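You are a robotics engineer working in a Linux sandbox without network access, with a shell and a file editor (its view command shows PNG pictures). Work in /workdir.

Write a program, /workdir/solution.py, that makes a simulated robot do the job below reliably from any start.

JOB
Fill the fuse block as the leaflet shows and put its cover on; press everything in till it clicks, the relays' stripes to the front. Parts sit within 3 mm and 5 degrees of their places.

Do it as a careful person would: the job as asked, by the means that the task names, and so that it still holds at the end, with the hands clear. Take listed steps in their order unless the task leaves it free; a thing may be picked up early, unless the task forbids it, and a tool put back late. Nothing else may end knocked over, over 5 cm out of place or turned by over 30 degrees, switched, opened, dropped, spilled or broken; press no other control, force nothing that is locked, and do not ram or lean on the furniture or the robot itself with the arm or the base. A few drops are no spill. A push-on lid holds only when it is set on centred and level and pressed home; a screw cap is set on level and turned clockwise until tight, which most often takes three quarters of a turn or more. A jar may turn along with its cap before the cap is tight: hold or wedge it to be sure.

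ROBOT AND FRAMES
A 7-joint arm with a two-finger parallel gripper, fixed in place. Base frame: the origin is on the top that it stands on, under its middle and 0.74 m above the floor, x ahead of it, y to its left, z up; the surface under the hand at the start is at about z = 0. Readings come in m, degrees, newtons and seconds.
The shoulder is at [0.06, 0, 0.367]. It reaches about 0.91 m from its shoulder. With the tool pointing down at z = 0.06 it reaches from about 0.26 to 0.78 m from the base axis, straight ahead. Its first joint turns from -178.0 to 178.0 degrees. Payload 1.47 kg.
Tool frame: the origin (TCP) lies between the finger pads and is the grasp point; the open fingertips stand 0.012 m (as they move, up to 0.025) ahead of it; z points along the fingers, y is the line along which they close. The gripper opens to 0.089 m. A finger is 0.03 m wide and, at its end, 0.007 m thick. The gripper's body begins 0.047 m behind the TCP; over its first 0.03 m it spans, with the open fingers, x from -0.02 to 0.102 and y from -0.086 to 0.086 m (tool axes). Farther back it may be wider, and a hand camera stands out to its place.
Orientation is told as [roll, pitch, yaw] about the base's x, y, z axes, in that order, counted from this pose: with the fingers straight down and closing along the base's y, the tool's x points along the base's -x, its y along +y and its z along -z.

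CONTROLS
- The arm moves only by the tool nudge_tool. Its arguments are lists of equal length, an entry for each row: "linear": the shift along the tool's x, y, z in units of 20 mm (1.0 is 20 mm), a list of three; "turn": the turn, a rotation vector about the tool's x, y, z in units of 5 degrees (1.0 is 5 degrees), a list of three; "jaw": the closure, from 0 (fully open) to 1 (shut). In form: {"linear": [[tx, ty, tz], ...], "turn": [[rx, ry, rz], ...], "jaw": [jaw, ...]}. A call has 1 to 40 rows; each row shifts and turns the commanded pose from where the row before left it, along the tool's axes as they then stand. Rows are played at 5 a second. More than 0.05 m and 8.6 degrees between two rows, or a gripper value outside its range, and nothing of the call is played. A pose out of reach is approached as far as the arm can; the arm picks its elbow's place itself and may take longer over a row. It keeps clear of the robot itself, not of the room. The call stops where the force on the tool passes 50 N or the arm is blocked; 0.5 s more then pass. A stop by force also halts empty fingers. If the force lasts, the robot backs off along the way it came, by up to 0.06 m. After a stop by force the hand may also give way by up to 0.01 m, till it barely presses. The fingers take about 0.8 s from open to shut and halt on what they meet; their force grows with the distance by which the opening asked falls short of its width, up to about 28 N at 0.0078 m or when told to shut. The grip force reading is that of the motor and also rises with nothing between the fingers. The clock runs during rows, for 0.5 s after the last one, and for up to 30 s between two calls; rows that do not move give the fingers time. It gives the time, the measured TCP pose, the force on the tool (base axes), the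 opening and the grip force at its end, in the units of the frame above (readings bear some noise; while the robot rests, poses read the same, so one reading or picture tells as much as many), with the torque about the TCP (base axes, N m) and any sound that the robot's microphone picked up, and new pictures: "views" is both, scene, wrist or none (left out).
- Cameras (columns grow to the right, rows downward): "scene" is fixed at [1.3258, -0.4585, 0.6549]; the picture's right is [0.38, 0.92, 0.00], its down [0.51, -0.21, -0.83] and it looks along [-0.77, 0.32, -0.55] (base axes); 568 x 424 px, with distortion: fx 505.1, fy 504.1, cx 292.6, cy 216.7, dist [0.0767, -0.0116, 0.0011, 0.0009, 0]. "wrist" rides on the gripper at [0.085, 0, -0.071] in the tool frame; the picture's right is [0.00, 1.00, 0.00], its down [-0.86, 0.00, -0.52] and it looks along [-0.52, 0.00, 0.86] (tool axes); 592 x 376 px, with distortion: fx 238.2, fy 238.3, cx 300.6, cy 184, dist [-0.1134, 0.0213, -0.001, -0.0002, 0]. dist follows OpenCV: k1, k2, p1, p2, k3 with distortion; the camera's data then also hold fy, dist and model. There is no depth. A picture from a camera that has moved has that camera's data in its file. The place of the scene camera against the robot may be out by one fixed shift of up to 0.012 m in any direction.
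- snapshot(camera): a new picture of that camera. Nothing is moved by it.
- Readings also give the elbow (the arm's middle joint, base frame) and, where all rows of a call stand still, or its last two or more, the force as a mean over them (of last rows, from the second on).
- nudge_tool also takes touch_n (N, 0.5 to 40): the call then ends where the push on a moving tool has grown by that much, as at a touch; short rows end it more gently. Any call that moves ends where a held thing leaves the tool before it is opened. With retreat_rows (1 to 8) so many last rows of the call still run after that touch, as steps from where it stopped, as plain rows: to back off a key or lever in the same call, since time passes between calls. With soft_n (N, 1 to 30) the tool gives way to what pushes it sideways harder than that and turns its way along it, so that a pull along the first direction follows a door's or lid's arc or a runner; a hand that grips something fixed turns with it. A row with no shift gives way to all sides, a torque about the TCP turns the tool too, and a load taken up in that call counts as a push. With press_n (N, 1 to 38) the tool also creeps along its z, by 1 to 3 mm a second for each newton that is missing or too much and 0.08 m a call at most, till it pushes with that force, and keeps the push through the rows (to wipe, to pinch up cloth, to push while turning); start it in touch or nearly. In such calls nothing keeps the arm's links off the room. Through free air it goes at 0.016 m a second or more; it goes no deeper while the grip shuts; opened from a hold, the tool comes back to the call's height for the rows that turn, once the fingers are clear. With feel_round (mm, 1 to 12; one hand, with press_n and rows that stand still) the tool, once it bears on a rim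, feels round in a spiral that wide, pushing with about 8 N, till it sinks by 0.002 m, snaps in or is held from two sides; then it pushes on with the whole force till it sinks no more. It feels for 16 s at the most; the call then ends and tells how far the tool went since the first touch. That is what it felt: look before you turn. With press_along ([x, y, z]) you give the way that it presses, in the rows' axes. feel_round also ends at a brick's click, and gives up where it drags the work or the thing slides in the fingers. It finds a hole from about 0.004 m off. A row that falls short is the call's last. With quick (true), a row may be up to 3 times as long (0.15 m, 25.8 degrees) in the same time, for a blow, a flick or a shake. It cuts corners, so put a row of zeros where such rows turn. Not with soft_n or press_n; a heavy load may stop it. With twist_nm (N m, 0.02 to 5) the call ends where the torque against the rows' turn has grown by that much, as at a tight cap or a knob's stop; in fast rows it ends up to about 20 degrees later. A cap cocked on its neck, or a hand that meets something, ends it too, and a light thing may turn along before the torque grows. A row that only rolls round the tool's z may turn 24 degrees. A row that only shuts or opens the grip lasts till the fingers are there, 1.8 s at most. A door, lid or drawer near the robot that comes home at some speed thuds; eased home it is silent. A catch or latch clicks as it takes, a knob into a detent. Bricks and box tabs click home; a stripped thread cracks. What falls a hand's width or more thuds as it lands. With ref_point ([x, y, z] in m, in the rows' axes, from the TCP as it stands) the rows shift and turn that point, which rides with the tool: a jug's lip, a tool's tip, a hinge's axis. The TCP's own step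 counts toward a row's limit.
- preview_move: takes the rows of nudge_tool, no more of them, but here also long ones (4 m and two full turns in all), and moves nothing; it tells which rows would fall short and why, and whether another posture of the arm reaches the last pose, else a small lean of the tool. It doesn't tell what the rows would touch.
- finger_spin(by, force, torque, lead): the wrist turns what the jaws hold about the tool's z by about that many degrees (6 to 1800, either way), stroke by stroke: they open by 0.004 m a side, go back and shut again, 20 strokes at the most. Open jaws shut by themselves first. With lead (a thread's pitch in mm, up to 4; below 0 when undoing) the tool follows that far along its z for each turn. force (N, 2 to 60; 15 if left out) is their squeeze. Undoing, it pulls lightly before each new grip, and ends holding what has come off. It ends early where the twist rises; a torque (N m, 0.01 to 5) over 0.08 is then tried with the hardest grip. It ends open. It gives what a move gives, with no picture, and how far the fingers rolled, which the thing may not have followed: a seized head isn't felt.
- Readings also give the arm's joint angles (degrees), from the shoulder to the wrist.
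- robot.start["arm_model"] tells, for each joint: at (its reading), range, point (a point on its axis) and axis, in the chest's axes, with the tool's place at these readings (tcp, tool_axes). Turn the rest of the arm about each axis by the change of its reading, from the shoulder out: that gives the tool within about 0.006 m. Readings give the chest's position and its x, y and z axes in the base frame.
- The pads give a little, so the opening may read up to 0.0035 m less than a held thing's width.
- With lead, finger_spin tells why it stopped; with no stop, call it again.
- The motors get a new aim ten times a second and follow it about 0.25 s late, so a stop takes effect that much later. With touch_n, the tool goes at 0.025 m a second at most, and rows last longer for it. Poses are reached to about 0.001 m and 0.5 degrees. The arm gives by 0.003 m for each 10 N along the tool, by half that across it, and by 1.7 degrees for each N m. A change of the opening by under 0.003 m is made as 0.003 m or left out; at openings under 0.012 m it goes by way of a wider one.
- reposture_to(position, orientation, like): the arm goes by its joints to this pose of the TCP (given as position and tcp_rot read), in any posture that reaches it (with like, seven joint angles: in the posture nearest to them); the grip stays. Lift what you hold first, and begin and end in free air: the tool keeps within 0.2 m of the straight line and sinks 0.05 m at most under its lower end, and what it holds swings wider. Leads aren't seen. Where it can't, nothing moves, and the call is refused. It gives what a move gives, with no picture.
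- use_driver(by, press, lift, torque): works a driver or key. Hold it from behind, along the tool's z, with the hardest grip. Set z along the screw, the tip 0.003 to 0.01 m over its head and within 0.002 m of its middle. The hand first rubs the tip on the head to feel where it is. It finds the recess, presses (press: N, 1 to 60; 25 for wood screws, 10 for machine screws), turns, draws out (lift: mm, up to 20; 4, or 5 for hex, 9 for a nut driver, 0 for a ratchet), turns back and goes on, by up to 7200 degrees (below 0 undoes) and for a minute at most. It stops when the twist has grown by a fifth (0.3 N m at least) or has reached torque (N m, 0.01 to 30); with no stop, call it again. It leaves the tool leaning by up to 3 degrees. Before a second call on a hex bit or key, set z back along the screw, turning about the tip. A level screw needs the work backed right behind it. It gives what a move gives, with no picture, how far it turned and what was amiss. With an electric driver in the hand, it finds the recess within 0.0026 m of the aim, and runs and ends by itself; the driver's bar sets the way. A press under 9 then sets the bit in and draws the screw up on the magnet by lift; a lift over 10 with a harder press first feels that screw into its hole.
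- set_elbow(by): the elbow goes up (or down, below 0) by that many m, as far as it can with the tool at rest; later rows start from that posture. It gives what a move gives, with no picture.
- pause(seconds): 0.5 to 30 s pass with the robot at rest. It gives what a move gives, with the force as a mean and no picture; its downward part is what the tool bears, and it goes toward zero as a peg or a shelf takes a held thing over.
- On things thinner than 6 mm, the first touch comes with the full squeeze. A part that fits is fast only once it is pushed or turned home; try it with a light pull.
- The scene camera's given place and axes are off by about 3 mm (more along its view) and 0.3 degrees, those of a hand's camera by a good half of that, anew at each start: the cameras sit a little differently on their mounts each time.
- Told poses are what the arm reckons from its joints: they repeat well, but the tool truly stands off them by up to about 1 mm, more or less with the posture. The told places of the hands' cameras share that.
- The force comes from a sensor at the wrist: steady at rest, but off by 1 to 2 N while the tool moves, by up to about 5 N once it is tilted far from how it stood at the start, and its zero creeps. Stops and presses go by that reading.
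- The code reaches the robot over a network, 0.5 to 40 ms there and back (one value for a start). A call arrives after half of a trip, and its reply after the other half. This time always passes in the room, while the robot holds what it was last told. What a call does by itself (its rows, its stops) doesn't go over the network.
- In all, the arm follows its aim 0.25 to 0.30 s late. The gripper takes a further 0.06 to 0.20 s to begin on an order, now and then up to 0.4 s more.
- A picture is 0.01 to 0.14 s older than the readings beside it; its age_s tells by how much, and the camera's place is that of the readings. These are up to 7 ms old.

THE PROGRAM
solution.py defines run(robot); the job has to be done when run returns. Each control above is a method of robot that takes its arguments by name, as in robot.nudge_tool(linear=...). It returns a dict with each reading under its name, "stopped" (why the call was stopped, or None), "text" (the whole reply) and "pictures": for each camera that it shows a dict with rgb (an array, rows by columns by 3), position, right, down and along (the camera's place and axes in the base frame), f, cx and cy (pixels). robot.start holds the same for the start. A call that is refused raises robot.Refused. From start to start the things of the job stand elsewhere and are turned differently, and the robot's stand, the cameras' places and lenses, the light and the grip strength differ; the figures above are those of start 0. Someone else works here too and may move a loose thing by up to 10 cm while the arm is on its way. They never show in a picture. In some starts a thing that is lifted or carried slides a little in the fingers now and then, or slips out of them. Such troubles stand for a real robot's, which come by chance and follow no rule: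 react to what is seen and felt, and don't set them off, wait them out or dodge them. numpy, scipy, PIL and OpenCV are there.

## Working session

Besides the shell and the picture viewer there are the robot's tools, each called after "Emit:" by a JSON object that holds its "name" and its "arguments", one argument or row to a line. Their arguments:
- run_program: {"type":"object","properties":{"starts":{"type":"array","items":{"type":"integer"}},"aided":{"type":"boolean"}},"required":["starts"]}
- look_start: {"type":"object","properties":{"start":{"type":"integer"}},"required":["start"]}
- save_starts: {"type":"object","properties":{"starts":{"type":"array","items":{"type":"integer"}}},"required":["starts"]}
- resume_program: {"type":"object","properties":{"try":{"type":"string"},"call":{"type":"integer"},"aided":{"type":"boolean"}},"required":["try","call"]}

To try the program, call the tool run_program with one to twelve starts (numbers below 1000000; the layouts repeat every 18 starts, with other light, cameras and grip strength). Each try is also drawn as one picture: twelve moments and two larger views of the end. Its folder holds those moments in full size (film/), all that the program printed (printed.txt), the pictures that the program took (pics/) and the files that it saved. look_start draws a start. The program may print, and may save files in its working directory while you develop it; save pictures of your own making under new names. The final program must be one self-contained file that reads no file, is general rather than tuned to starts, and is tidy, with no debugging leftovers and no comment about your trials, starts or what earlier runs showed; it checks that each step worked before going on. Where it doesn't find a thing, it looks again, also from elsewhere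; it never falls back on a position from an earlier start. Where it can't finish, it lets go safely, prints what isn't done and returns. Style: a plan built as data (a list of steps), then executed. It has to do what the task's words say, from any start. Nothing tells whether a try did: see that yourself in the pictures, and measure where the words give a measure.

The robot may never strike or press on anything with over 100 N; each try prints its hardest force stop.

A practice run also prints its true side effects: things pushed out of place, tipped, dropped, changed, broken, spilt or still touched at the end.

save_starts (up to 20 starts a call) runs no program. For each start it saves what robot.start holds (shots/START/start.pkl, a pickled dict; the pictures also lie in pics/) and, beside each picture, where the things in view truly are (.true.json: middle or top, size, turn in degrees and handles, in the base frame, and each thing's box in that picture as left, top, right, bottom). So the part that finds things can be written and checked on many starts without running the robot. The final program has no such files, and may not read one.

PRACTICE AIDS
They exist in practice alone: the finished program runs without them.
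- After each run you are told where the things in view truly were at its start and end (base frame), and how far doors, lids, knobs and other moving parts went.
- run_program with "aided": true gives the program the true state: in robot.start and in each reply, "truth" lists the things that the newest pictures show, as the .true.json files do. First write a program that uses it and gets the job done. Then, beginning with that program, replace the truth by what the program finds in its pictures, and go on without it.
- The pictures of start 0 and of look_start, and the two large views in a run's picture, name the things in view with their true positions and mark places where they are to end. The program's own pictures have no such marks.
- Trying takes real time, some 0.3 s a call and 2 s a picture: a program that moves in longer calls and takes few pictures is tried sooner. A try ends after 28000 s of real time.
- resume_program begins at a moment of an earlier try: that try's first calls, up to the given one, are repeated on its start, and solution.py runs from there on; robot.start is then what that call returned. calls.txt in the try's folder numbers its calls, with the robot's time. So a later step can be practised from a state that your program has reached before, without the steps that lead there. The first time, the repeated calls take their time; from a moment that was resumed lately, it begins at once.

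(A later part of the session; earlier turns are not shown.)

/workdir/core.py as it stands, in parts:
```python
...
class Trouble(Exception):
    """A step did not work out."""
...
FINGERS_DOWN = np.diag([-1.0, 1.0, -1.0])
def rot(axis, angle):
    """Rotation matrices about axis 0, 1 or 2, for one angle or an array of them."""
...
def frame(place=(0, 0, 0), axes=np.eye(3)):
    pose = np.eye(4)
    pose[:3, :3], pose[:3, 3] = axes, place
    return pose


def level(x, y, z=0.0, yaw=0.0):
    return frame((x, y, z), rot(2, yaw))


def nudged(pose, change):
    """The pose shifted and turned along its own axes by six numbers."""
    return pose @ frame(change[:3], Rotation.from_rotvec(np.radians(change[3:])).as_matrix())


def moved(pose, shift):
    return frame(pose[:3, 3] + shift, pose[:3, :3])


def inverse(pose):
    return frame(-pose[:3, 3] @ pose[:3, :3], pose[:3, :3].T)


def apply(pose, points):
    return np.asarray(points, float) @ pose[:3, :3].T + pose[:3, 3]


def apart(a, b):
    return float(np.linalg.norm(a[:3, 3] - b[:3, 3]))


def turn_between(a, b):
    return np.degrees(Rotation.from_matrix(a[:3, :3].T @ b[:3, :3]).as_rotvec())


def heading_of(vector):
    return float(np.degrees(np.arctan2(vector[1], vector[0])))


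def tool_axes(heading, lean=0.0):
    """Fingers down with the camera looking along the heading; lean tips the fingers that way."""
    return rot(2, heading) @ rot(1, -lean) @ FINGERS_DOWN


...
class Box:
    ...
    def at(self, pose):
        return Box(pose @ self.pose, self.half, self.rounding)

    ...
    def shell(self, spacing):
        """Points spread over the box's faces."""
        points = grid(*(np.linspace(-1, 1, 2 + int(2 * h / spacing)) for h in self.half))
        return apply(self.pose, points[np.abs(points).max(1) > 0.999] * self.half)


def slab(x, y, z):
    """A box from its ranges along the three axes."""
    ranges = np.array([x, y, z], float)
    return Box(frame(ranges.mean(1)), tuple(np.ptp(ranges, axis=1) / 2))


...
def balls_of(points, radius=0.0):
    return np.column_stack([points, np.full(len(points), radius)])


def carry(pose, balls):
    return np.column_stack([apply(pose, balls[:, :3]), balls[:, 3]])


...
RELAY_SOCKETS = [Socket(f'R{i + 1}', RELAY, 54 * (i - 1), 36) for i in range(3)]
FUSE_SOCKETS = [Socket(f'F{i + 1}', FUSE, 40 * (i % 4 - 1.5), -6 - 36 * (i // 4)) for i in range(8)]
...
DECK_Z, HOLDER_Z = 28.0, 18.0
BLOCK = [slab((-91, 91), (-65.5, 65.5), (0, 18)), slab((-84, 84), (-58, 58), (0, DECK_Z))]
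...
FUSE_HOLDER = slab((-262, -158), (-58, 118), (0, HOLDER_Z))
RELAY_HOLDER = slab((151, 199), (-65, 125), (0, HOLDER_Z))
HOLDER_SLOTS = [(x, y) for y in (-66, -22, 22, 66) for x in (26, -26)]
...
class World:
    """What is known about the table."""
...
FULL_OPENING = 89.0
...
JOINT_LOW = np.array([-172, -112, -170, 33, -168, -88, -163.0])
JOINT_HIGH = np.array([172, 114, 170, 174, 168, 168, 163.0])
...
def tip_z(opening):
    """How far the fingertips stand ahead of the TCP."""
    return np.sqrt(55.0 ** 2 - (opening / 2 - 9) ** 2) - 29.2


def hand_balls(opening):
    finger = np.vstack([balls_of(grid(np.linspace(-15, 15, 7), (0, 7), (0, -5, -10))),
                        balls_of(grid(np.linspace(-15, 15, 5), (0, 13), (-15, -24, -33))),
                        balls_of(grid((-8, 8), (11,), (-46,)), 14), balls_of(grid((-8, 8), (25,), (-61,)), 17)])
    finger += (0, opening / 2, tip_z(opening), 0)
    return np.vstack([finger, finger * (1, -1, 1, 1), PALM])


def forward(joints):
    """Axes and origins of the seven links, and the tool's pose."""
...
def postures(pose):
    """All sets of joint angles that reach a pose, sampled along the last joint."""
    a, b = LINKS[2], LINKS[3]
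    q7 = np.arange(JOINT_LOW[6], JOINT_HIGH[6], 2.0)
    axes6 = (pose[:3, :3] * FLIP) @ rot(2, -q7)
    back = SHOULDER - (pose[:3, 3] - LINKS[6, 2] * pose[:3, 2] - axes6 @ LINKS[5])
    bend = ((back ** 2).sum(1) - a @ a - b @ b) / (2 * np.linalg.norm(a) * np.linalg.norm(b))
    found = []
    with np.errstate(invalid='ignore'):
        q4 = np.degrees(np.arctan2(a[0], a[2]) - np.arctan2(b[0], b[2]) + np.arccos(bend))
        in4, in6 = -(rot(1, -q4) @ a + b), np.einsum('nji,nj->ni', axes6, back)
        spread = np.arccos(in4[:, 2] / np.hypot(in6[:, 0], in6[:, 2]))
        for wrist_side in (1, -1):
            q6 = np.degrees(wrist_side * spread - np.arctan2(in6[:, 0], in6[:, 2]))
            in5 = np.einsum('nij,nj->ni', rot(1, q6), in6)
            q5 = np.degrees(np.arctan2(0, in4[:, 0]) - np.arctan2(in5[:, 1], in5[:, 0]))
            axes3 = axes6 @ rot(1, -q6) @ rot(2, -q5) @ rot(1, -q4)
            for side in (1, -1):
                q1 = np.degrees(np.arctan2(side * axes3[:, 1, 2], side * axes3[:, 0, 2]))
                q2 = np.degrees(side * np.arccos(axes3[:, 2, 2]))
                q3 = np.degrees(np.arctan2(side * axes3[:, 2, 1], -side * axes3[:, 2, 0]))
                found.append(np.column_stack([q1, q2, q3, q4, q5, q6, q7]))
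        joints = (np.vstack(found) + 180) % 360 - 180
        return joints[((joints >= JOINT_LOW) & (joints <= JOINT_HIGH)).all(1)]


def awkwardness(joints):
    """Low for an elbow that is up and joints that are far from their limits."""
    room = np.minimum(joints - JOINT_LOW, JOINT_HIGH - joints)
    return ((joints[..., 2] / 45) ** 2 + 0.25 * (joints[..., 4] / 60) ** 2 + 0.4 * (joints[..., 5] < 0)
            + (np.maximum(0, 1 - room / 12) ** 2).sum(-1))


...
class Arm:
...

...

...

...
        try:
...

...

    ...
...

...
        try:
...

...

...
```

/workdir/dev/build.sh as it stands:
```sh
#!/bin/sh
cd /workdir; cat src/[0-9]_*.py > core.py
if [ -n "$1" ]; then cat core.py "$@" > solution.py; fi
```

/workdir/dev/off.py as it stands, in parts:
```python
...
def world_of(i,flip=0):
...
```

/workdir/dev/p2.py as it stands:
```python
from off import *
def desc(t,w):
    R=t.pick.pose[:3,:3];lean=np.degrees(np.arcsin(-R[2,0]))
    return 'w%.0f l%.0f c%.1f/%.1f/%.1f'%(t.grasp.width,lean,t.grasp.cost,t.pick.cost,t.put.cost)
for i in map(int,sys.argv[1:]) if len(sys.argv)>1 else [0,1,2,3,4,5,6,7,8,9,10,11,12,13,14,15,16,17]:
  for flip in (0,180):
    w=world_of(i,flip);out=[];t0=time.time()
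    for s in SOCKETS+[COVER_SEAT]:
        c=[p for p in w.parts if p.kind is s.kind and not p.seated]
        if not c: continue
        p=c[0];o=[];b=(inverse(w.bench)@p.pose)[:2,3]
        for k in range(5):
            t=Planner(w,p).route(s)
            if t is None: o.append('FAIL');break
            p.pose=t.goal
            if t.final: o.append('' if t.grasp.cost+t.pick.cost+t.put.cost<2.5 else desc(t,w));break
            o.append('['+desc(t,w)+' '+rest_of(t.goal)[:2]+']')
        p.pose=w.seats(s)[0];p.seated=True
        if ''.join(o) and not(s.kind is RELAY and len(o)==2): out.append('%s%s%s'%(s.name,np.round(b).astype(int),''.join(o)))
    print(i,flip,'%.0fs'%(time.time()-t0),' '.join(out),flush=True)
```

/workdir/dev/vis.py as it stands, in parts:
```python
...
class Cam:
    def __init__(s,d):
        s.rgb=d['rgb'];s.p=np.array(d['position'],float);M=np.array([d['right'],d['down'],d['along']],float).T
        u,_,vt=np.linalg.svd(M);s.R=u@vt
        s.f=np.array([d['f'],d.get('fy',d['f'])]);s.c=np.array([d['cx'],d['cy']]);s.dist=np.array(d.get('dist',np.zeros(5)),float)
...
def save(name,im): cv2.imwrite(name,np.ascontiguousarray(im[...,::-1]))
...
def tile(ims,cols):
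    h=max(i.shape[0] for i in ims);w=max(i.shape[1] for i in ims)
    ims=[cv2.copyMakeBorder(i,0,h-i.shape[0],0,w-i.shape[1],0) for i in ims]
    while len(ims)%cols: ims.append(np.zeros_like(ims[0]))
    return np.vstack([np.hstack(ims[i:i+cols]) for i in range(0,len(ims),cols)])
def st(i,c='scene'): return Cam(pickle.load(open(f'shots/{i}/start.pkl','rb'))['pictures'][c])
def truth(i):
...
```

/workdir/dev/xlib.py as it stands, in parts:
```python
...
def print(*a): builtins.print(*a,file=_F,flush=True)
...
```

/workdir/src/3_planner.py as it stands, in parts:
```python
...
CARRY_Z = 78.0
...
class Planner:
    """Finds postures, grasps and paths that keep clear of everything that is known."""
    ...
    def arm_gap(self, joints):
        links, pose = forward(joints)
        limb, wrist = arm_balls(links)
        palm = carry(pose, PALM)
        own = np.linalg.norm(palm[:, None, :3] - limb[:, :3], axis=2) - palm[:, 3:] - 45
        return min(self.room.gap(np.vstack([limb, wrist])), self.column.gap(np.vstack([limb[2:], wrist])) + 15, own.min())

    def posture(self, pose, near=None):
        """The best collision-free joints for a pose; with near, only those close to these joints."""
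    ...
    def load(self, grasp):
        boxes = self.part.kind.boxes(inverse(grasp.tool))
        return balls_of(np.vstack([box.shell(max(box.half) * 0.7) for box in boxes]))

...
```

View /workdir/v/a.png

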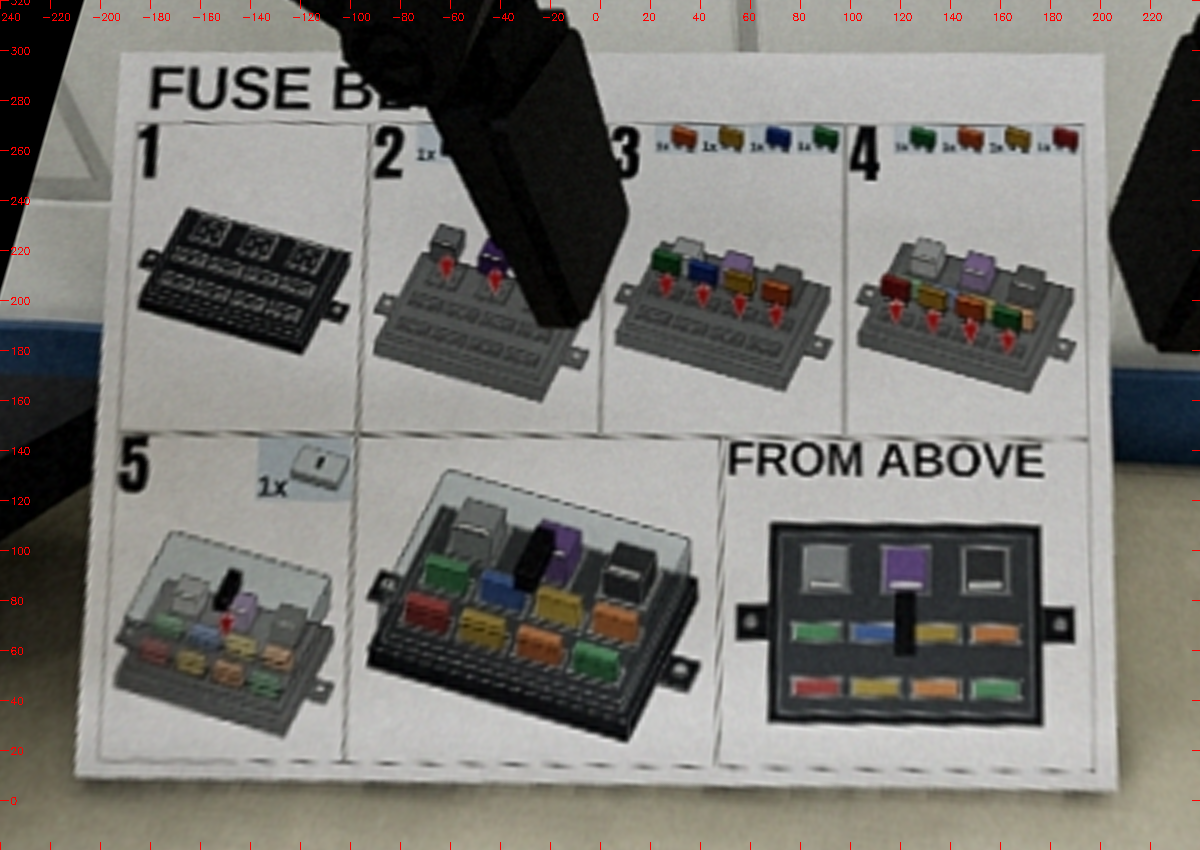

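```bash
cd /workdir; cat >> src/3_planner.py <<'E'

    def path(self, start, goal, load):
        """Joint waypoints from start to goal for the hand and what it holds (load: balls in the tool frame)."""
        def state(joints):
            pose = forward(joints)[1]
            balls = carry(pose, load)
            gap = min(self.arm_gap(joints) + 8, self.everything.gap(balls))
            return pose, np.array([gap, (balls[:, 2] - balls[:, 3]).min()])

        ends = [state(start), state(goal)]

        def free(a, b):
            count = 2 + int(max(np.abs(b - a).max() / 3, apart(forward(a)[1], forward(b)[1]) / 12))
            for joints in np.random.default_rng(0).permutation(np.linspace(a, b, count)):
                pose, have = state(joints)
                need = np.min([(14, CARRY_Z - 10)] + [had - 3 + 0.25 * apart(pose, end) for end, had in ends], axis=0)
                if (have < need).any():
                    return False
            return True

        def raised(joints, pose):
            higher = (self.posture(moved(pose, Z * rise), near=joints) for rise in (130, 60))
            return next((other for other in higher if other is not None and free(joints, other)), joints)

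        if free(start, goal):
            return self.short_swings(start, goal)
        a, b = raised(start, ends[0][0]), raised(goal, ends[1][0])
        random = np.random.default_rng(0)
        routes = [[start, a, goal], [start, b, goal], [start, a, b, goal]]
        for spread in np.linspace(0.2, 1.5, 150):
            via = a + (b - a) * random.uniform(0.2, 0.8, 7) + spread * random.normal((0, -15, 0, -10, 0, 0, 0), 20)
            routes.append([start, a, np.clip(via, JOINT_LOW, JOINT_HIGH), b, goal])
        for route in routes:
            legs = [(p, q) for p, q in zip(route, route[1:]) if p is not q]
            if all(free(*leg) for leg in sorted(legs, key=lambda leg: leg[0] is start or leg[1] is goal)):
                return [joints for leg in legs for joints in self.short_swings(*leg)]
        return None

    def short_swings(self, a, b):
        """Splits a joint move into pieces in which the tool neither sags nor swings out far."""
        places = np.array([forward(joints)[1][:3, 3] for joints in np.linspace(a, b, 9)])
        line = np.linspace(places[0], places[-1], 9)
        if np.linalg.norm(places - line, axis=1).max() < 140 and places[:, 2].min() > line[:, 2].min() - 25:
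            return [b]
        return self.short_swings(a, (a + b) / 2) + self.short_swings((a + b) / 2, b)

    def viewpoints(self, target, distance, mount, now, headings=range(0, 360, 30), slants=(0, 15, 30, 45)):
        """Joints from which the hand's camera sees a point, with the best first."""
        found, hand = [], hand_balls(FULL_OPENING)
        for heading, slant in itertools.product(headings, slants):
            axes = tool_axes(heading, slant - 23)
            sight = tool_axes(heading, slant)[:, 2]
            pose = frame(target - sight * distance - axes @ mount[:3, 3], axes)
            balls = carry(pose, hand)
            pose = moved(pose, sight / sight[2] * max(0, CARRY_Z - (balls[:, 2] - balls[:, 3]).min()))
            line = balls_of(np.linspace(target - 45 * sight, (pose @ mount)[:3, 3], 12))
            if self.everything.gap(carry(pose, hand)) < 16 or self.things.gap(line) < 10:
                continue
            joints = postures(pose)
            if len(joints):
                costs = awkwardness(joints) + np.abs(joints - now).max(1) / 150 + (slant - slants[0]) / 15
                found.append((costs.min(), heading, slant, pose))
        for _, _, _, pose in sorted(found, key=lambda entry: entry[:3]):
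            joints = self.posture(pose)
            if joints is not None:
                yield joints


E
cat > src/4_arm.py <<'E'
# ---------------------------------------------------------------- the robot's controls

def camera_pose(shot):
    left, _, right = np.linalg.svd(np.column_stack([shot['right'], shot['down'], shot['along']]))
    return frame(np.array(shot['position']) * 1000, left @ right)


class Arm:
    """The robot's calls in millimetres and poses. aim is the commanded pose, pose the measured one."""

    def __init__(self, robot):
        self.robot, self.opening, self.clicks = robot, FULL_OPENING, 0
        self.read(robot.start)
        self.aim = self.pose
        self.told_mount = inverse(self.pose) @ camera_pose(robot.start['pictures']['wrist'])
        self.mount = self.told_mount

    def read(self, reply):
        axes = Rotation.from_euler('xyz', reply['tcp_rot'], degrees=True).as_matrix() @ FINGERS_DOWN
        self.pose = frame(np.array(reply['position']) * 1000, axes)
        self.joints = np.array(reply['joint angles'])
        self.force = np.array(reply['ft_force'])
        self.width = reply['gripper_width'] * 1000
        self.stopped = reply.get('stopped')
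        self.clicks += any(word in str(reply.get('heard')) for word in ('snap', 'click'))

    def rows(self, linear, turn, **options):
        jaw = [float(np.clip(1 - self.opening / FULL_OPENING, 0, 1))] * len(linear)
        try:
            self.read(self.robot.nudge_tool(linear=(np.array(linear) / 20).tolist(), turn=(np.array(turn) / 5).tolist(),
                                            jaw=jaw, **options))
        except self.robot.Refused as refusal:
            raise Trouble(f'a move was refused: {refusal}') from refusal

    def move(self, target, step=20.0, touch=None):
        """Goes straight to a pose; with touch (N) it stops at a contact, and tells whether it did."""
        shift, turn = target[:3, 3] - self.aim[:3, 3], turn_between(self.aim, target)
        count = int(np.clip(np.ceil(max(np.linalg.norm(shift) / step, np.linalg.norm(turn) / 6)), 1, 39))
        linear = [shift @ nudged(self.aim, np.r_[0, 0, 0, turn * i / count])[:3, :3] / count for i in range(count)]
        self.rows(linear + [np.zeros(3)], [turn / count] * count + [np.zeros(3)], **({'touch_n': touch} if touch else {}))
        self.aim = frame(self.pose[:3, 3], target[:3, :3]) if self.stopped else target
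        return bool(self.stopped)

    def shift(self, by, **options):
        return self.move(moved(self.aim, by), **options)

    def settle(self, target):
        """Takes out what the arm falls short of a pose sideways."""
        error = (target[:3, 3] - self.pose[:3, 3]) * (1, 1, 0)
        if 0.45 < np.linalg.norm(error) < 4:
            self.shift(error)

    def swing(self, joints):
        """Goes by the joints to a posture, and tells whether it got there."""
        target = forward(joints)[1]
        angles = Rotation.from_matrix(target[:3, :3] @ FINGERS_DOWN).as_euler('xyz', degrees=True)
        try:
            self.read(self.robot.reposture_to(position=(target[:3, 3] / 1000).tolist(), orientation=angles.tolist(),
                                              like=joints.tolist()))
        except self.robot.Refused:
            return False
        arrived = not self.stopped and apart(self.pose, target) < 5
        self.aim = target if arrived else self.pose
        return arrived

    def grip(self, opening):
        """Drives the fingers to an opening; 0 squeezes."""
        if opening != self.opening:
            self.opening = opening
            self.rows(np.zeros((2, 3)), np.zeros((2, 3)))

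    def picture(self):
        shot = self.robot.snapshot(camera='wrist')['pictures']['wrist']
        tool = frame(self.pose[:3, 3], camera_pose(shot)[:3, :3] @ self.told_mount[:3, :3].T)
        return Picture(shot, tool @ self.mount, tool, self.width)


E
cat > src/5_picture.py <<'E'
# ---------------------------------------------------------------- pictures

class Picture:
    """A picture with its camera. tool and opening are given for the hand's camera."""

    def __init__(self, shot, pose, tool=None, opening=None):
        self.rgb, self.pose, self.tool, self.opening = np.array(shot['rgb'], np.float32), pose, tool, opening
        self.focal = np.array([shot['f'], shot.get('fy', shot['f'])])
        self.centre = np.array([shot['cx'], shot['cy']])
        self.lens = np.array(shot.get('dist', np.zeros(5)), float)
        self.hand = np.zeros(self.rgb.shape[:2], bool) if tool is None else self.hand_mask()

    @property
    def eye(self):
        return self.pose[:3, 3]

    def project(self, points, pose=None):
        local = apply(inverse(self.pose if pose is None else pose), points)
        x, y = np.moveaxis(local[..., :2] / np.maximum(local[..., 2:], 1), -1, 0)
        k1, k2, p1, p2, k3 = self.lens
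        r = np.minimum(x * x + y * y, 3)
        gain = 1 + r * (k1 + r * (k2 + r * k3))
        x, y = np.clip(x, -20, 20), np.clip(y, -20, 20)
        return np.stack([x * gain + 2 * p1 * x * y + p2 * (r + 2 * x * x),
                         y * gain + 2 * p2 * x * y + p1 * (r + 2 * y * y)], -1) * self.focal + self.centre

    def ray(self, pixels):
        pixels = np.asarray(pixels, float)
        flat = cv2.undistortPointsIter(((pixels - self.centre) / self.focal).reshape(-1, 1, 2), np.eye(3), self.lens,
                                       None, None, (cv2.TERM_CRITERIA_COUNT, 20, 0)).reshape(pixels.shape)
        return np.concatenate([flat, np.ones_like(flat[..., :1])], -1) @ self.pose[:3, :3].T

    def hit(self, pixels, z):
        """Where the pixels' rays meet the level plane at height z."""
        ray = self.ray(pixels)
        return self.eye + ray * (z - self.eye[2]) / np.minimum(ray[..., 2:], -1e-3)

    def sample(self, points, image=None):
        """The image's values at points in space; NaN outside of the picture and behind the hand."""
        image = np.array(self.rgb if image is None else image, np.float32)
        image[self.hand] = np.nan
        pixels = self.project(points).astype(np.float32)
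        values = cv2.remap(image, pixels.reshape(-1, pixels.shape[-2], 2), None, cv2.INTER_LINEAR, borderValue=(np.nan,) * 3)
        return values.reshape(pixels.shape[:-1] + image.shape[2:])

    def flatten(self, plane, half, step, image=None):
        """The picture as it lies on the x-y plane of a frame; columns follow x and rows follow y."""
        x, y = np.meshgrid(*(np.arange(-round(h / step), round(h / step) + 1) * step for h in half))
        return self.sample(apply(plane, np.dstack([x, y, 0 * x])), image)

    def covered(self, boxes, extra=0.0):
        """The pixels that the boxes, grown by extra, cover."""
        mask = np.zeros(self.rgb.shape[:2], np.uint8)
        for box in boxes:
            half = np.array(box.half) + box.rounding + extra
            points = Box(box.pose, half).shell(max(half.max() / 6, 15))
            local = apply(inverse(self.pose), points)
            points = points[local[:, 2] > 0.4 * np.linalg.norm(local, axis=1)]
            if len(points) > 2:
                cv2.fillConvexPoly(mask, cv2.convexHull(np.round(self.project(points)).astype(np.int32)), 1)
        return mask > 0

    def hand_mask(self):
        finger = [slab((-15, 15), (0, 7.5), (-16, 0)), slab((-15, 15), (0, 14), (-50, -14)),
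                  slab((-20, 20), (-2, 27), (-62, -34)), slab((-20, 20), (0, 46), (-90, -50))]
        boxes = [slab((-38, 38), (-52, 52), (-120, -58))]
        for turn in (0, 180):
            boxes += [box.at(level(0, 0, 0, turn) @ level(0, self.opening / 2, tip_z(self.opening))) for box in finger]
        return self.covered([box.at(self.tool) for box in boxes], 0.8)


def brightness(rgb):
    return rgb.mean(-1)


def blur(image, sigma):
    return cv2.GaussianBlur(np.asarray(image, np.float32), (0, 0), sigma)


def peak(scores):
    """The highest score and its (column, row), refined between pixels."""
    _, best, _, (column, row) = cv2.minMaxLoc(scores)
    place = np.array([column, row], float)
    for axis, line, i in ((0, scores[row], column), (1, scores[:, column], row)):
        if 0 < i < len(line) - 1:
            place[axis] += (line[i + 1] - line[i - 1]) / (2 * (2 * best - line[i + 1] - line[i - 1]) + 1e-9)
    return best, place


def stencil(patches, half, step, yaw=0.0):
    """An image, laid out as Picture.flatten does it, that is 1 within the rectangles (x, y, width, depth)."""
    x, y = np.meshgrid(*(np.arange(-round(h / step), round(h / step) + 1) * step for h in half))
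    x, y, _ = np.moveaxis(np.dstack([x, y, 0 * x]) @ rot(2, yaw), -1, 0)
    image = np.zeros(x.shape, np.float32)
    for px, py, width, depth in patches:
        inside = np.clip(np.minimum(width / 2 - np.abs(x - px), depth / 2 - np.abs(y - py)) / step + 0.5, 0, 1)
        image = np.maximum(image, inside.astype(np.float32))
    return image


def footprint(box, extra=0.0):
    return (*box.pose[:2, 3], 2 * (box.half[0] + extra), 2 * (box.half[1] + extra))


# ---------------------------------------------------------------- finding the block

def blade_slots(places):
    return [(x + side * 8.28, y, 9.4, 2.2) for x, y in places for side in (-1, 1)]


BLOCK_SLOTS = blade_slots((s.x, s.y) for s in FUSE_SOCKETS) + [
    (s.x + x, s.y + y, width, depth) for s in RELAY_SOCKETS
    for x, y, width, depth in ((-8.55, 0, 2.2, 7.8), (8.55, 0, 2.2, 7.8), (0, 8.55, 7.8, 2.2), (0, -7.6, 2.2, 7.8))]


def rough_bench(picture):
    """The best match for a dark block between two wooden holders: (score up to 1, bench pose)."""
    step, plane, half = 5.0, level(250, 0, 20), (950, 950)
    hue, saturation, value = np.moveaxis(cv2.cvtColor(picture.rgb, cv2.COLOR_RGB2HSV), -1, 0)
    dark = value < 0.45 * np.percentile(value, 75)
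    wood = (hue > 14) & (hue < 40) & (saturation > 0.4) & ~dark
    maps = [np.nan_to_num(picture.flatten(plane, half, step, mask)) for mask in (dark, wood, wood)]
    best = (0.0, None)
    for yaw in range(0, 360, 4):
        scores = []
        for seen, box in zip(maps, (BLOCK[0], FUSE_HOLDER, RELAY_HOLDER)):
            inner, outer = (stencil([footprint(box, extra)], (310, 310), step, yaw) for extra in (0, 25))
            scores.append(cv2.filter2D(seen, -1, inner / inner.sum() - (outer - inner) / (outer - inner).sum()))
        score, place = peak(np.minimum(scores[0], 1.4 * scores[1] + scores[2]) * 0.4 + 0.2 * sum(scores))
        if score > best[0]:
            best = (score, level(*(place * step - half + plane[:2, 3]), 0, yaw))
    return best


def match_pattern(picture, plane, slots, reach=16.0):
    """Lays the whole pattern of slots on the picture: (correlation, corrected plane)."""
    step = 0.5
    half = np.abs(np.array(slots)[:, :2]).max(0).round() + 8
    light = np.log(picture.flatten(plane, half + reach, step, brightness(picture.rgb)) + 10)
    light = np.nan_to_num(light, nan=float(np.nanmin(light)))
    darker = np.minimum(cv2.morphologyEx(blur(light, 1), cv2.MORPH_BLACKHAT, np.ones((11, 11))), 0.7)
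    best = (0.0, plane)
    for yaw in np.arange(-5, 5.1, 0.5):
        score, place = peak(cv2.matchTemplate(darker, blur(stencil(slots, half, step, yaw), 1.2), cv2.TM_CCOEFF_NORMED))
        if score > best[0]:
            best = (score, plane @ level(*(place * step - reach), 0, yaw))
    return best


def match_slots(picture, plane, slots):
    """Rows of (x, y, column, row) for the slots that are plainly seen near where the plane puts them."""
    step, reach, rows, grey = 0.2, 1.6, [], brightness(picture.rgb)
    for x, y, width, depth in slots:
        here, half = plane @ level(x, y), np.array([width, depth]) / 2 + 1.3
        half = np.round(half / step) * step
        sight = picture.eye - here[:3, 3]
        patch = picture.flatten(here, half + reach, step, grey)
        if np.isnan(patch).any() or sight[2] < 0.8 * np.linalg.norm(sight):
            continue
        template = -blur(stencil([(0, 0, width, depth)], half, step), 3)
        score, place = peak(cv2.matchTemplate(patch, template, cv2.TM_CCOEFF_NORMED))
        shift = place * step - reach
        if score > 0.65 and np.abs(shift).max() < reach - step:
            rows.append((x, y, *picture.project(apply(here, (*shift, 0)))))
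    return np.array(rows).reshape(-1, 4)


def calibrate(pictures, bench, mount):
    """Fits the block, the fuse holder and the camera's mount to the slots seen in several pictures.

    Returns their poses and the number of block slots that agree with them.
    """
    holder = bench @ level(*FUSE_HOLDER.pose[:2, 3])
    patterns = ((bench, DECK_Z, BLOCK_SLOTS), (holder, HOLDER_Z, blade_slots(HOLDER_SLOTS)))
    seen = []
    for picture, (which, (pose, z, slots)) in itertools.product(pictures, enumerate(patterns)):
        if np.isfinite(picture.sample(pose[None, :3, 3] + Z * z)).all():
            score, plane = match_pattern(picture, moved(pose, Z * z), slots)
            rows = match_slots(picture, plane, slots) if score > 0.25 else []
            if len(rows) > 3:
                seen.append((picture, which, np.column_stack([rows[:, :2], np.full(len(rows), z)]), rows[:, 2:]))

    def unpack(v):
        block = bench @ level(*v[:4])
        return block, block @ level(*FUSE_HOLDER.pose[:2, 3]) @ level(*v[4:6]), nudged(mount, v[6:])

    def errors(v):
        poses = unpack(v)
        return [picture.project(apply(poses[which], points), picture.tool @ poses[2]) - pixels
                for picture, which, points, pixels in seen]

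    doubt = np.array([50, 50, 0.25, 20, 2, 2, 1, 1, 1, 0.1, 0.1, 0.1])
    fit = least_squares(lambda v: np.concatenate([e.ravel() for e in errors(v)] + [0.5 * v / doubt]), np.zeros(12),
                        loss='soft_l1', f_scale=0.6)
    agreeing = sum((np.linalg.norm(e, axis=1) < 1.2).sum() for e, entry in zip(errors(fit.x), seen) if entry[1] == 0)
    return (*unpack(fit.x), agreeing)


E
dev/build.sh; cat > dev/b1.py <<'E'
from off import *
for i in range(18):
    s=pickle.load(open(f'shots/{i}/start.pkl','rb'))
    class R: start=s
    a=Arm(R);w=world_of(i);o=[]
    for name in ('scene','wrist'):
        sh=s['pictures'][name];t=time.time()
        p=Picture(sh,camera_pose(sh),*((a.pose,a.width) if name=='wrist' else ()))
        sc,b=rough_bench(p);e=inverse(w.bench)@b if b is not None else np.eye(4)
        o.append('%s %.2f %s %.0f'%(name,sc,e[:2,3].round(),heading_of(e[:,0])))
    print(i,o,'%.1fs'%(time.time()-t))
ims=[]
import vis
for f,wd in (('runs/006_start7/pics/000_wrist',88.7),('runs/006_start7/pics/031_wrist',42),('runs/006_start7/pics/033_wrist',29.3),('runs/006_start7/pics/008_wrist',0)):
    d=json.load(open(f+'.json'));d['rgb']=cv2.imread(f+'.png')[...,::-1]
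    c=camera_pose(d);m=frame((85.09,-.05,-70.62),Rotation.from_euler('xyz',(-31.14,0,90),degrees=True).as_matrix())
    p=Picture(d,c,c@inverse(m),wd);im=d['rgb'].copy();im[p.hand]=im[p.hand]*0.6+[100,0,0];ims.append(im)
vis.save('v/a.png',vis.tile(ims,2))
E
python3 dev/b1.py
```

```text
0 ['scene 0.70 [ 15. -11.] 0', 'wrist 0.42 [-17.  -8.] 0'] 1.5s
1 ['scene 0.72 [-15. -12.] -1', 'wrist 0.74 [-1. -6.] -1'] 1.6s
2 ['scene 0.70 [-1. -9.] 0', 'wrist 0.66 [-3.  6.] 0'] 1.5s
3 ['scene 0.73 [ 0. 14.] 0', 'wrist 0.57 [-3.  4.] 0'] 1.6s
4 ['scene 0.74 [15.  3.] 1', 'wrist 0.32 [-12.  15.] 1'] 1.6s
5 ['scene 0.74 [  2. -11.] 0', 'wrist 0.58 [-6.  2.] 0'] 1.5s
6 ['scene 0.82 [  4. -10.] -0', 'wrist 0.62 [4. 8.] -0'] 1.5s
7 ['scene 0.67 [ -9. -12.] 0', 'wrist 0.63 [-5. -5.] 0'] 1.5s
8 ['scene 0.71 [ 1. -1.] 0', 'wrist 0.48 [-2.  1.] 0'] 1.6s
9 ['scene 0.72 [14. -8.] 0', 'wrist 0.45 [-3.  0.] 0'] 1.4s
10 ['scene 0.63 [-1. -9.] -1', 'wrist 0.79 [ 2. -6.] -1'] 1.4s
11 ['scene 0.70 [ -5. -12.] -2', 'wrist 0.68 [-1. -8.] -2'] 1.4s
12 ['scene 0.73 [9. 1.] -2', 'wrist 0.74 [-0. -8.] -2'] 1.4s
13 ['scene 0.77 [ 0. -7.] 0', 'wrist 0.70 [-3.  3.] 0'] 1.4s
14 ['scene 0.75 [10. -7.] -1', 'wrist 0.59 [8. 1.] 3'] 1.5s
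15 ['scene 0.72 [ 1. -5.] 1', 'wrist 0.15 [742.  95.] 177'] 1.4s
16 ['scene 0.73 [  6. -12.] 0', 'wrist 0.69 [-1. -3.] 0'] 1.4s
17 ['scene 0.66 [-6. -5.] 2', 'wrist 0.75 [-4. -0.] -2'] 1.3s
```

View /workdir/v/a.png

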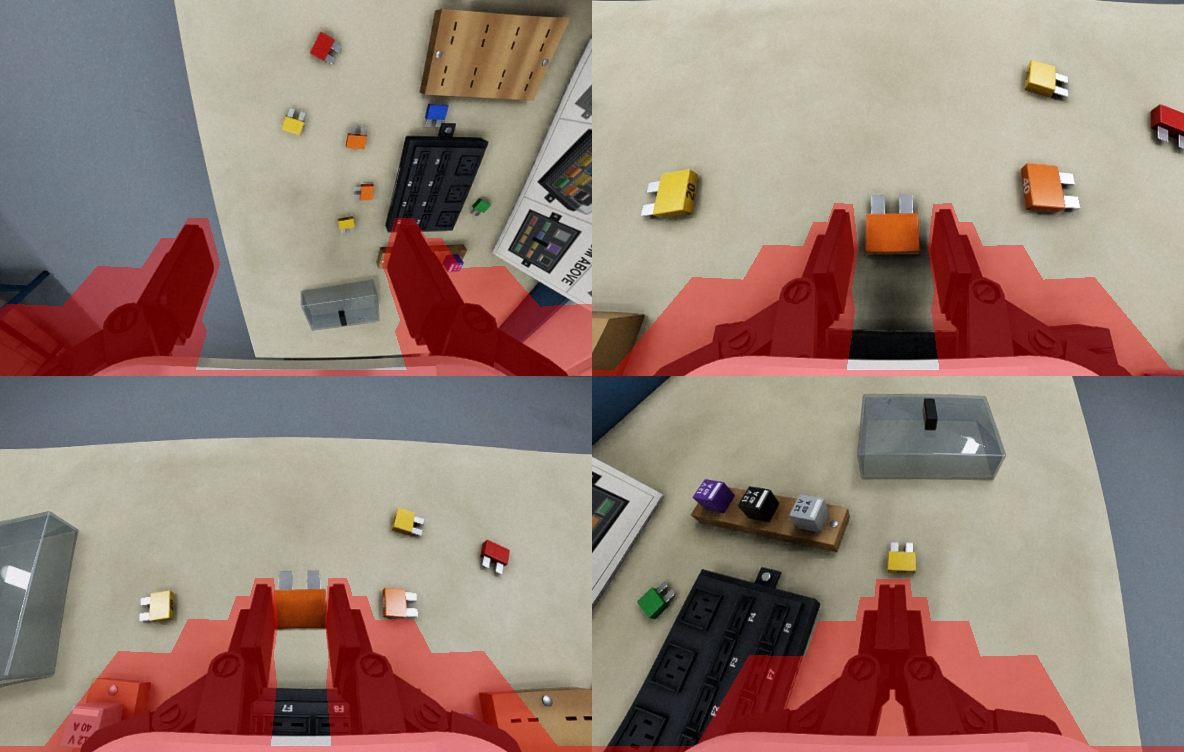

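```bash
cd /workdir; df -h . | tail -1; python3 - <<'E'
s=open('src/5_picture.py').read()
s=s.replace("""slab((-15, 15), (0, 14), (-50, -14)),
                  slab((-20, 20), (-2, 27), (-62, -34)), slab((-20, 20), (0, 46), (-90, -50))]
        boxes = [slab((-38, 38), (-52, 52), (-120, -58))]""","""slab((-15, 15), (0, 13), (-50, -14)),
                  slab((-15, 15), (-1, 24), (-62, -35)), slab((-12, 12), (-4, 46), (-90, -50))]
        boxes = [slab((-38, 38), (-62, 62), (-120, -48))]""")
open('src/5_picture.py','w').write(s)
E
cat > src/7_worker.py <<'E'
# ---------------------------------------------------------------- the work

class Worker:
    def __init__(self, robot):
        self.robot, self.arm, self.world = robot, Arm(robot), World()
        self.held, self.grasp = None, None

    # ------------------------------------------------ getting about

    def travel(self, joints):
        planner = Planner(self.world, self.held)
        load = hand_balls(max(self.arm.opening, self.arm.width))
        if self.held:
            load = np.vstack([load, planner.load(self.grasp)])
        route = planner.path(self.arm.joints, joints, load)
        if route is None or not all(self.arm.swing(waypoint) for waypoint in route):
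            raise Trouble('the arm found no way')

    def view(self, target, distance, **options):
        """A picture of a point from about that distance, or None where there is no such view."""
        views = Planner(self.world).viewpoints(target, distance, self.arm.mount, self.arm.joints, **options)
        for joints in itertools.islice(views, 4):
            try:
                self.travel(joints)
            except Trouble:
                continue
            return self.arm.picture()
        return None

    def on_bench(self, x, y, z=0.0):
        return apply(self.world.bench, (x, y, z))

    # ------------------------------------------------ first look round

    def overviews(self):
        """Pictures that may show the block: those at hand first, then some from high places round the robot."""
        scene = self.robot.start['pictures']['scene']
        yield Picture(scene, camera_pose(scene))
        yield self.arm.picture()
        for bearing in (0, 50, -50, 100, -100):
            self.world.bench = None
            yield self.view(rot(2, bearing) @ (450, 0, 330), 200)

    def find_block(self):
        self.arm.shift(Z * max(0.0, 370 - self.arm.pose[2, 3]), step=30)
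        for overview in filter(None, self.overviews()):
            score, self.world.bench = rough_bench(overview)
            if score > 0.35 and self.measure_block():
                return
        raise Trouble('the block was not found')

    def measure_block(self):
        """Fits the block and the camera's mount to close pictures taken from different sides."""
        picture = self.view(self.on_bench(-40, -20), 340)
        score, bench = rough_bench(picture) if picture else (0, None)
        if score < 0.35:
            return False
        self.world.bench, pictures = bench, [picture]
        for x, y, turn in ((-110, 10, 0), (0, 0, 90), (20, 0, 180), (-60, 0, 270), (0, 0, 45), (0, 0, 225)):
            heading = heading_of(pictures[0].tool[:3, 0]) + 180 + turn
            pictures.append(self.view(self.on_bench(x, y, DECK_Z), 170, headings=heading + np.array([0, 25, -25]), slants=(0, 15)))
            if sum(map(bool, pictures)) >= 4:
                bench, holder, mount, agreeing = calibrate(list(filter(None, pictures)), bench, self.arm.told_mount)
                if agreeing >= 40:
                    self.world.bench, self.world.holder, self.arm.mount = bench, holder, mount
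                    return True
        return False
E
cat > dev/hook.py <<'E'


# ======== development hook (not part of the final program)
import pickle as _pickle, time as _time, builtins as _b, traceback as _tb
_OUT = open('out.txt', 'w')
_LOG, _PICS = [], []
np.set_printoptions(precision=1, suppress=True, linewidth=200)
def log(*a): _b.print('#%d' % len(_LOG), *a, file=_OUT, flush=True)
class _Spy:
    def __init__(s, robot): s._r, s.start, s.Refused, s.truth = robot, robot.start, robot.Refused, robot.start.get('truth')
    def __getattr__(s, name):
        def call(**k):
            try: r = getattr(s._r, name)(**k)
            except s.Refused as e:
                _LOG.append((name, k, None)); log('REFUSED', name, str(e)[:200]); raise
            if r.get('truth'): s.truth = r['truth']
            _LOG.append((name, k, {a: ({n: {x: y for x, y in p.items() if x != 'rgb'} for n, p in b.items()} if a == 'pictures' else b) for a, b in r.items() if a != 'text'}))
            if name == 'reposture_to':
                dq = np.abs(np.array(r['joint angles']) - k['like']).max()
                if dq > 4 or r['stopped']: log('swing off', dq, r['stopped'], np.array(k['like']), r['joint angles'])
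            elif r.get('heard'): log('heard', r['heard'])
            return r
        return call
_picture = Arm.picture
def _pic(s):
    p = _picture(s); p.n = len(_LOG)
    _PICS.append(dict(n=len(_LOG), tool=p.tool, mount=s.mount, told=s.told_mount, opening=p.opening, shot=_LOG[-1][2]['pictures']['wrist'], truth=_LOG[-1][2].get('truth'),
                      png=cv2.imencode('.png', p.rgb.astype(np.uint8)[..., ::-1])[1], tag=getattr(s, 'tag', '')))
    return p
Arm.picture = _pic
_calibrate = calibrate
def calibrate(*a):
    r = _calibrate(*a); e = inverse(a[2]) @ r[2]; h = inverse(r[0]) @ r[1]
    log('calib', len(a[0]), 'bench', r[0][:3, 3].round(2).tolist(), round(heading_of(r[0][:, 0]), 2), 'holder', h[:2, 3], 'mount', e[:3, 3], turn_between(a[2], r[2]).round(2).tolist(), 'agree', r[3])
    return r
def _dump(w):
    _pickle.dump(dict(log=_LOG, pics=_PICS, bench=w.world.bench, holder=w.world.holder, leaflet=w.world.leaflet, mount=w.arm.mount), open('log.pkl', 'wb'))
E
cat > dev/t1.py <<'E'
def run(robot):
    spy = _Spy(robot); w = Worker(spy); things = {}
    def note():
        for t in spy.truth or []:
            things[tuple(t['centre'])] = t
    try:
        note(); w.find_block(); log('t', _LOG[-2][2]['t'])
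        w.arm.tag = 'leaflet'
        h = heading_of(w.world.bench[:, 1])
        for x in (30, 150):
            p = w.view(w.on_bench(x, 190, 40), 330, headings=h + np.array([0, 30, -30, 60, -60]), slants=(30, 45, 15)); log('leaflet', p is not None); note()
        w.arm.tag = 'survey'
        for x, y in ((330, 0), (60, 0), (-230, 40), (-130, -140)):
            p = w.view(w.on_bench(x, y), 340); log('survey', p is not None); note()
        w.arm.tag = 'close'
        lying = [t for t in things.values() if t['tilt'] == 90 and 'relay' in t['name']]
        cover = [t for t in things.values() if 'cover' in t['name']][:1]
        near = [t for t in things.values() if 'fuse' in t['name'] and t['tilt'] == 90 and abs(abs((inverse(w.world.bench) @ frame(np.array(t['centre']) * 1e3))[0, 3]) - 120) < 25][:2]
        for t in lying + near + cover + [t for t in things.values() if t['tilt'] == 0 and 'relay' in t['name']][:1]:
            c = np.array(t['centre']) * 1e3
            p = w.view(c, 260 if 'cover' in t['name'] else 190); log('close', t['name'], c, p is not None)
            if p is not None and 'cover' not in t['name'] and t['tilt']:
                w.view(c, 190, headings=heading_of(p.tool[:3, 0]) + 180 + np.array([90, -90, 120, -120, 60, -60]), slants=(30, 15, 45))
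        w.arm.grip(0)
        for x, y, z in ((0, 10, DECK_Z), (-210, 30, 18)):
            best = None
            for hd in range(0, 360, 90):
                r = Planner(w.world).reach(frame(w.on_bench(x, y, z + 9 + tip_z(0)), tool_axes(h + hd)), 0)
                if r and hd % 180 == 0 and (best is None or r.cost < best.cost): best = r
            w.travel(best.joints); w.arm.move(best.pose); w.arm.shift(-Z * 13, step=2, touch=2)
            log('touch', x, round(w.arm.pose[2, 3] - tip_z(0) - z, 2)); w.arm.move(best.hover)
    except Exception:
        log(_tb.format_exc())
    _dump(w)
E
dev/build.sh dev/hook.py dev/t1.py
```

```text
/dev/vda        252G  1.6G   80G   2% /
```

Emit:
{"name": "run_program", "arguments": {
  "starts": [0,1,17],
  "aided": true
}}

```text
start 0: the program ran to its end; ended at 54 s after 34 calls; force stops 0; side effects: none; picture: runs/011_start0/film.png
truly, at the start (base frame, m): blade fuse middle [0.264, -0.256, 0.004], turned 10.0 degrees; blade fuse middle [0.383, -0.093, 0.008], turned -26.0 degrees; blade fuse middle [0.158, 0.03, 0.004], turned -9.0 degrees; blade fuse middle [0.476, -0.016, 0.004], turned -106.0 degrees; blade fuse middle [0.541, 0.043, 0.004], turned -14.0 degrees; blade fuse middle [0.436, -0.243, 0.004], turned 43.0 degrees; blade fuse middle [0.57, -0.228, 0.004], turned 41.0 degrees; blade fuse middle [0.428, 0.037, 0.004], turned -49.0 degrees; plug-in relay middle [0.753, -0.11, 0.014], turned 122.0 degrees; plug-in relay middle [0.675, -0.008, 0.025], turned 0.0 degrees; plug-in relay middle [0.675, -0.07, 0.025], turned 0.0 degrees; fuse cover middle [0.875, -0.013, 0.03], turned 83.0 degrees
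truly, at the end (base frame, m): blade fuse middle [0.264, -0.256, 0.004], turned 10.0 degrees; blade fuse middle [0.383, -0.093, 0.008], turned -26.0 degrees; blade fuse middle [0.158, 0.03, 0.004], turned -9.0 degrees; blade fuse middle [0.476, -0.016, 0.004], turned -106.0 degrees; blade fuse middle [0.541, 0.043, 0.004], turned -14.0 degrees; blade fuse middle [0.436, -0.243, 0.004], turned 43.0 degrees; blade fuse middle [0.57, -0.228, 0.004], turned 41.0 degrees; blade fuse middle [0.428, 0.037, 0.004], turned -49.0 degrees; plug-in relay middle [0.753, -0.11, 0.014], turned 122.0 degrees; plug-in relay middle [0.675, -0.008, 0.025], turned 0.0 degrees; plug-in relay middle [0.675, -0.07, 0.025], turned 0.0 degrees; fuse cover middle [0.875, -0.013, 0.03], turned 83.0 degrees; leaflet middle [0.485, 0.196, 0.133], turned 4.0 degrees

start 1: the program ran to its end; ended at 92 s after 56 calls; force stops 0; side effects: none; picture: runs/011_start1/film.png
truly, at the start (base frame, m): blade fuse middle [0.442, 0.31, 0.004], turned -86.0 degrees; blade fuse middle [0.378, -0.049, 0.004], turned 89.0 degrees; blade fuse middle [0.338, 0.203, 0.004], turned 107.0 degrees; blade fuse middle [0.58, 0.077, 0.004], turned -17.0 degrees; blade fuse middle [0.684, 0.07, 0.004], turned 176.0 degrees; blade fuse middle [0.34, 0.114, 0.004], turned -47.0 degrees; blade fuse middle [0.583, 0.354, 0.004], turned -121.0 degrees; blade fuse middle [0.519, 0.309, 0.004], turned 145.0 degrees; plug-in relay middle [0.213, 0.122, 0.014], turned 37.0 degrees; plug-in relay middle [0.366, -0.118, 0.025], turned -135.0 degrees; plug-in relay middle [0.322, -0.074, 0.025], turned -135.0 degrees; fuse cover middle [0.161, -0.169, 0.03], turned 110.0 degrees
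truly, at the end (base frame, m): blade fuse middle [0.442, 0.31, 0.004], turned -86.0 degrees; blade fuse middle [0.378, -0.049, 0.004], turned 89.0 degrees; blade fuse middle [0.338, 0.203, 0.004], turned 107.0 degrees; blade fuse middle [0.58, 0.077, 0.004], turned -17.0 degrees; blade fuse middle [0.684, 0.07, 0.004], turned 176.0 degrees; blade fuse middle [0.34, 0.114, 0.004], turned -47.0 degrees; blade fuse middle [0.583, 0.354, 0.004], turned -121.0 degrees; blade fuse middle [0.519, 0.309, 0.004], turned 145.0 degrees; plug-in relay middle [0.213, 0.122, 0.014], turned 37.0 degrees; plug-in relay middle [0.366, -0.118, 0.025], turned -135.0 degrees; plug-in relay middle [0.322, -0.074, 0.025], turned -135.0 degrees; fuse cover middle [0.161, -0.169, 0.03], turned 110.0 degrees; leaflet middle [0.542, -0.217, 0.133], turned -143.0 degrees

start 17: the program ran to its end; ended at 74 s after 52 calls; force stops 0; side effects: none; picture: runs/011_start17/film.png
truly, at the start (base frame, m): blade fuse middle [0.05, 0.439, 0.004], turned 109.0 degrees; blade fuse middle [0.393, 0.447, 0.004], turned -72.0 degrees; blade fuse middle [0.322, 0.382, 0.004], turned -134.0 degrees; blade fuse middle [0.245, 0.63, 0.004], turned -35.0 degrees; blade fuse middle [0.254, 0.544, 0.004], turned -104.0 degrees; blade fuse middle [0.371, 0.306, 0.004], turned -160.0 degrees; blade fuse middle [0.165, 0.589, 0.004], turned 172.0 degrees; blade fuse middle [0.42, 0.529, 0.004], turned 172.0 degrees; plug-in relay middle [0.218, 0.075, 0.025], turned -90.0 degrees; plug-in relay middle [0.342, 0.075, 0.025], turned -90.0 degrees; plug-in relay middle [0.28, 0.075, 0.025], turned -90.0 degrees; fuse cover middle [0.34, -0.136, 0.03], turned -172.0 degrees;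 leaflet middle [0.526, 0.269, 0.133], turned -90.0 degrees
truly, at the end (base frame, m): blade fuse middle [0.05, 0.439, 0.004], turned 109.0 degrees; blade fuse middle [0.393, 0.447, 0.004], turned -72.0 degrees; blade fuse middle [0.322, 0.382, 0.004], turned -134.0 degrees; blade fuse middle [0.245, 0.63, 0.004], turned -35.0 degrees; blade fuse middle [0.254, 0.544, 0.004], turned -104.0 degrees; blade fuse middle [0.371, 0.306, 0.004], turned -160.0 degrees; blade fuse middle [0.165, 0.589, 0.004], turned 172.0 degrees; blade fuse middle [0.42, 0.529, 0.004], turned 172.0 degrees; plug-in relay middle [0.218, 0.075, 0.025], turned -90.0 degrees; plug-in relay middle [0.342, 0.075, 0.025], turned -90.0 degrees; plug-in relay middle [0.28, 0.075, 0.025], turned -90.0 degrees; fuse cover middle [0.34, -0.136, 0.03], turned -172.0 degrees; leaflet middle [0.526, 0.269, 0.133], turned -90.0 degrees
```

```bash
cd /workdir; for d in $(ls -d runs/* | tail -3); do echo $d; cat $d/out.txt; tail -1 $d/calls.txt; done
```

```text
runs/011_start0
#9 calib 4 bench [499.85, -100.38, 0.38] -0.22 holder [-210.1   29.9] mount [ 2.5  0.3 -2.8] [-0.18, 0.12, 0.06] agree 98
#9 t 12.2
#9 leaflet False
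#9 leaflet False
#11 survey True
#13 survey True
#15 survey True
#17 survey True
#19 close plug-in relay [ 753. -110.   14.] True
#23 close blade fuse [383. -93.   8.] True
#24 swing off 7.654169355755112 None [-11.5   1.6  -5.2 162.8  30.8  11.7 -77. ] [-19.2, 1.7, 2.2, 162.8, 30.2, 11.7, -76.6]
#27 close fuse cover [875. -13.  30.] True
#29 close plug-in relay [675.  -8.  25.] True
#33 touch 0 3.24
#34 Traceback (most recent call last):
  File "solution.py", line 1054, in run
    w.travel(best.joints); w.arm.move(best.pose); w.arm.shift(-Z * 13, step=2, touch=2)
             ^^^^^^^^^^^
AttributeError: 'NoneType' object has no attribute 'joints'

34 54.3 s nudge_tool
runs/011_start1
#10 calib 4 bench [423.78, 71.34, 0.06] -134.9 holder [-209.8   30.1] mount [1.2 0.8 0.3] [0.02, -0.08, 0.1] agree 95
#10 t 16.9
#10 leaflet False
#10 leaflet False
#13 survey True
#15 survey True
#17 survey True
#19 survey True
#21 close plug-in relay [213. 122.  14.] True
#24 swing off 18.617913576544186 None [ -23.8    1.4    9.8  164.2   98.9   15.7 -141. ] [-5.2, 1.3, -8.6, 164.2, 98.7, 15.9, -140.3]
#25 close blade fuse [378. -49.   4.] True
#34 close blade fuse [580.  77.   4.] True
#37 REFUSED reposture_to it found no way there; nothing moved
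#39 close fuse cover [ 161. -169.   30.] True
#44 close plug-in relay [ 366. -118.   25.] True
#51 touch 0 3.54
#55 touch -210 -0.46
55 91.7 s nudge_tool
runs/011_start17
#4 swing off 6.827279742091356 None [  57.7    9.    -2.9  133.9   11.1   41.7 -129. ] [50.9, 9.3, 3.8, 133.7, 9.6, 41.8, -127.9]
#8 swing off 4.323159687830078 None [100.3   6.8 -23.4 127.4  13.4  56.4  33.7] [96.3, 6.6, -19.1, 127.6, 12.6, 56.0, 34.6]
#14 calib 4 bench [250.32, 250.52, -0.18] -89.69 holder [-210.7   30. ] mount [-0.1 -1.4  2.2] [0.02, -0.09, -0.23] agree 92
#14 t 20.9
#14 leaflet False
#14 leaflet False
#15 swing off 6.27674724739249 None [ 73.4 -10.6  -2.6 145.2 -21.9  61.3 139. ] [67.2, -10.7, 3.7, 145.5, -21.1, 60.8, 138.4]
#18 survey True
#21 survey True
#23 survey True
#25 survey True
#27 close blade fuse [322. 382.   4.] True
#29 swing off 6.531108947491873 None [ 73.2   9.1   8.2 122.2 -19.6  46.9 -46.9] [66.8, 9.2, 14.7, 122.3, -21.0, 46.9, -46.0]
#33 swing off 4.720524375258606 None [  68.8    2.7  -10.7  129.9   -7.7   44.1 -117. ] [64.1, 2.8, -6.0, 129.8, -8.1, 44.1, -116.7]
#37 close fuse cover [ 340. -136.   30.] True
#41 close plug-in relay [218.  75.  25.] True
#47 touch 0 3.64
#51 touch -210 -0.66
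52 74.2 s nudge_tool
```

```bash
cd /workdir
sed -i 's/w.on_bench(x, 190, 40), 330/w.on_bench(x, 130, 90), 240/; s/for x, y, z in ((0, 10, DECK_Z), (-210, 30, 18))/for x, y, z in ((0, 36, 32),)/' dev/t1.py; sed -i 's/- 29.2$/- 29.5/' src/2_models.py; dev/build.sh dev/hook.py dev/t1.py
```

```text
(no output)
```

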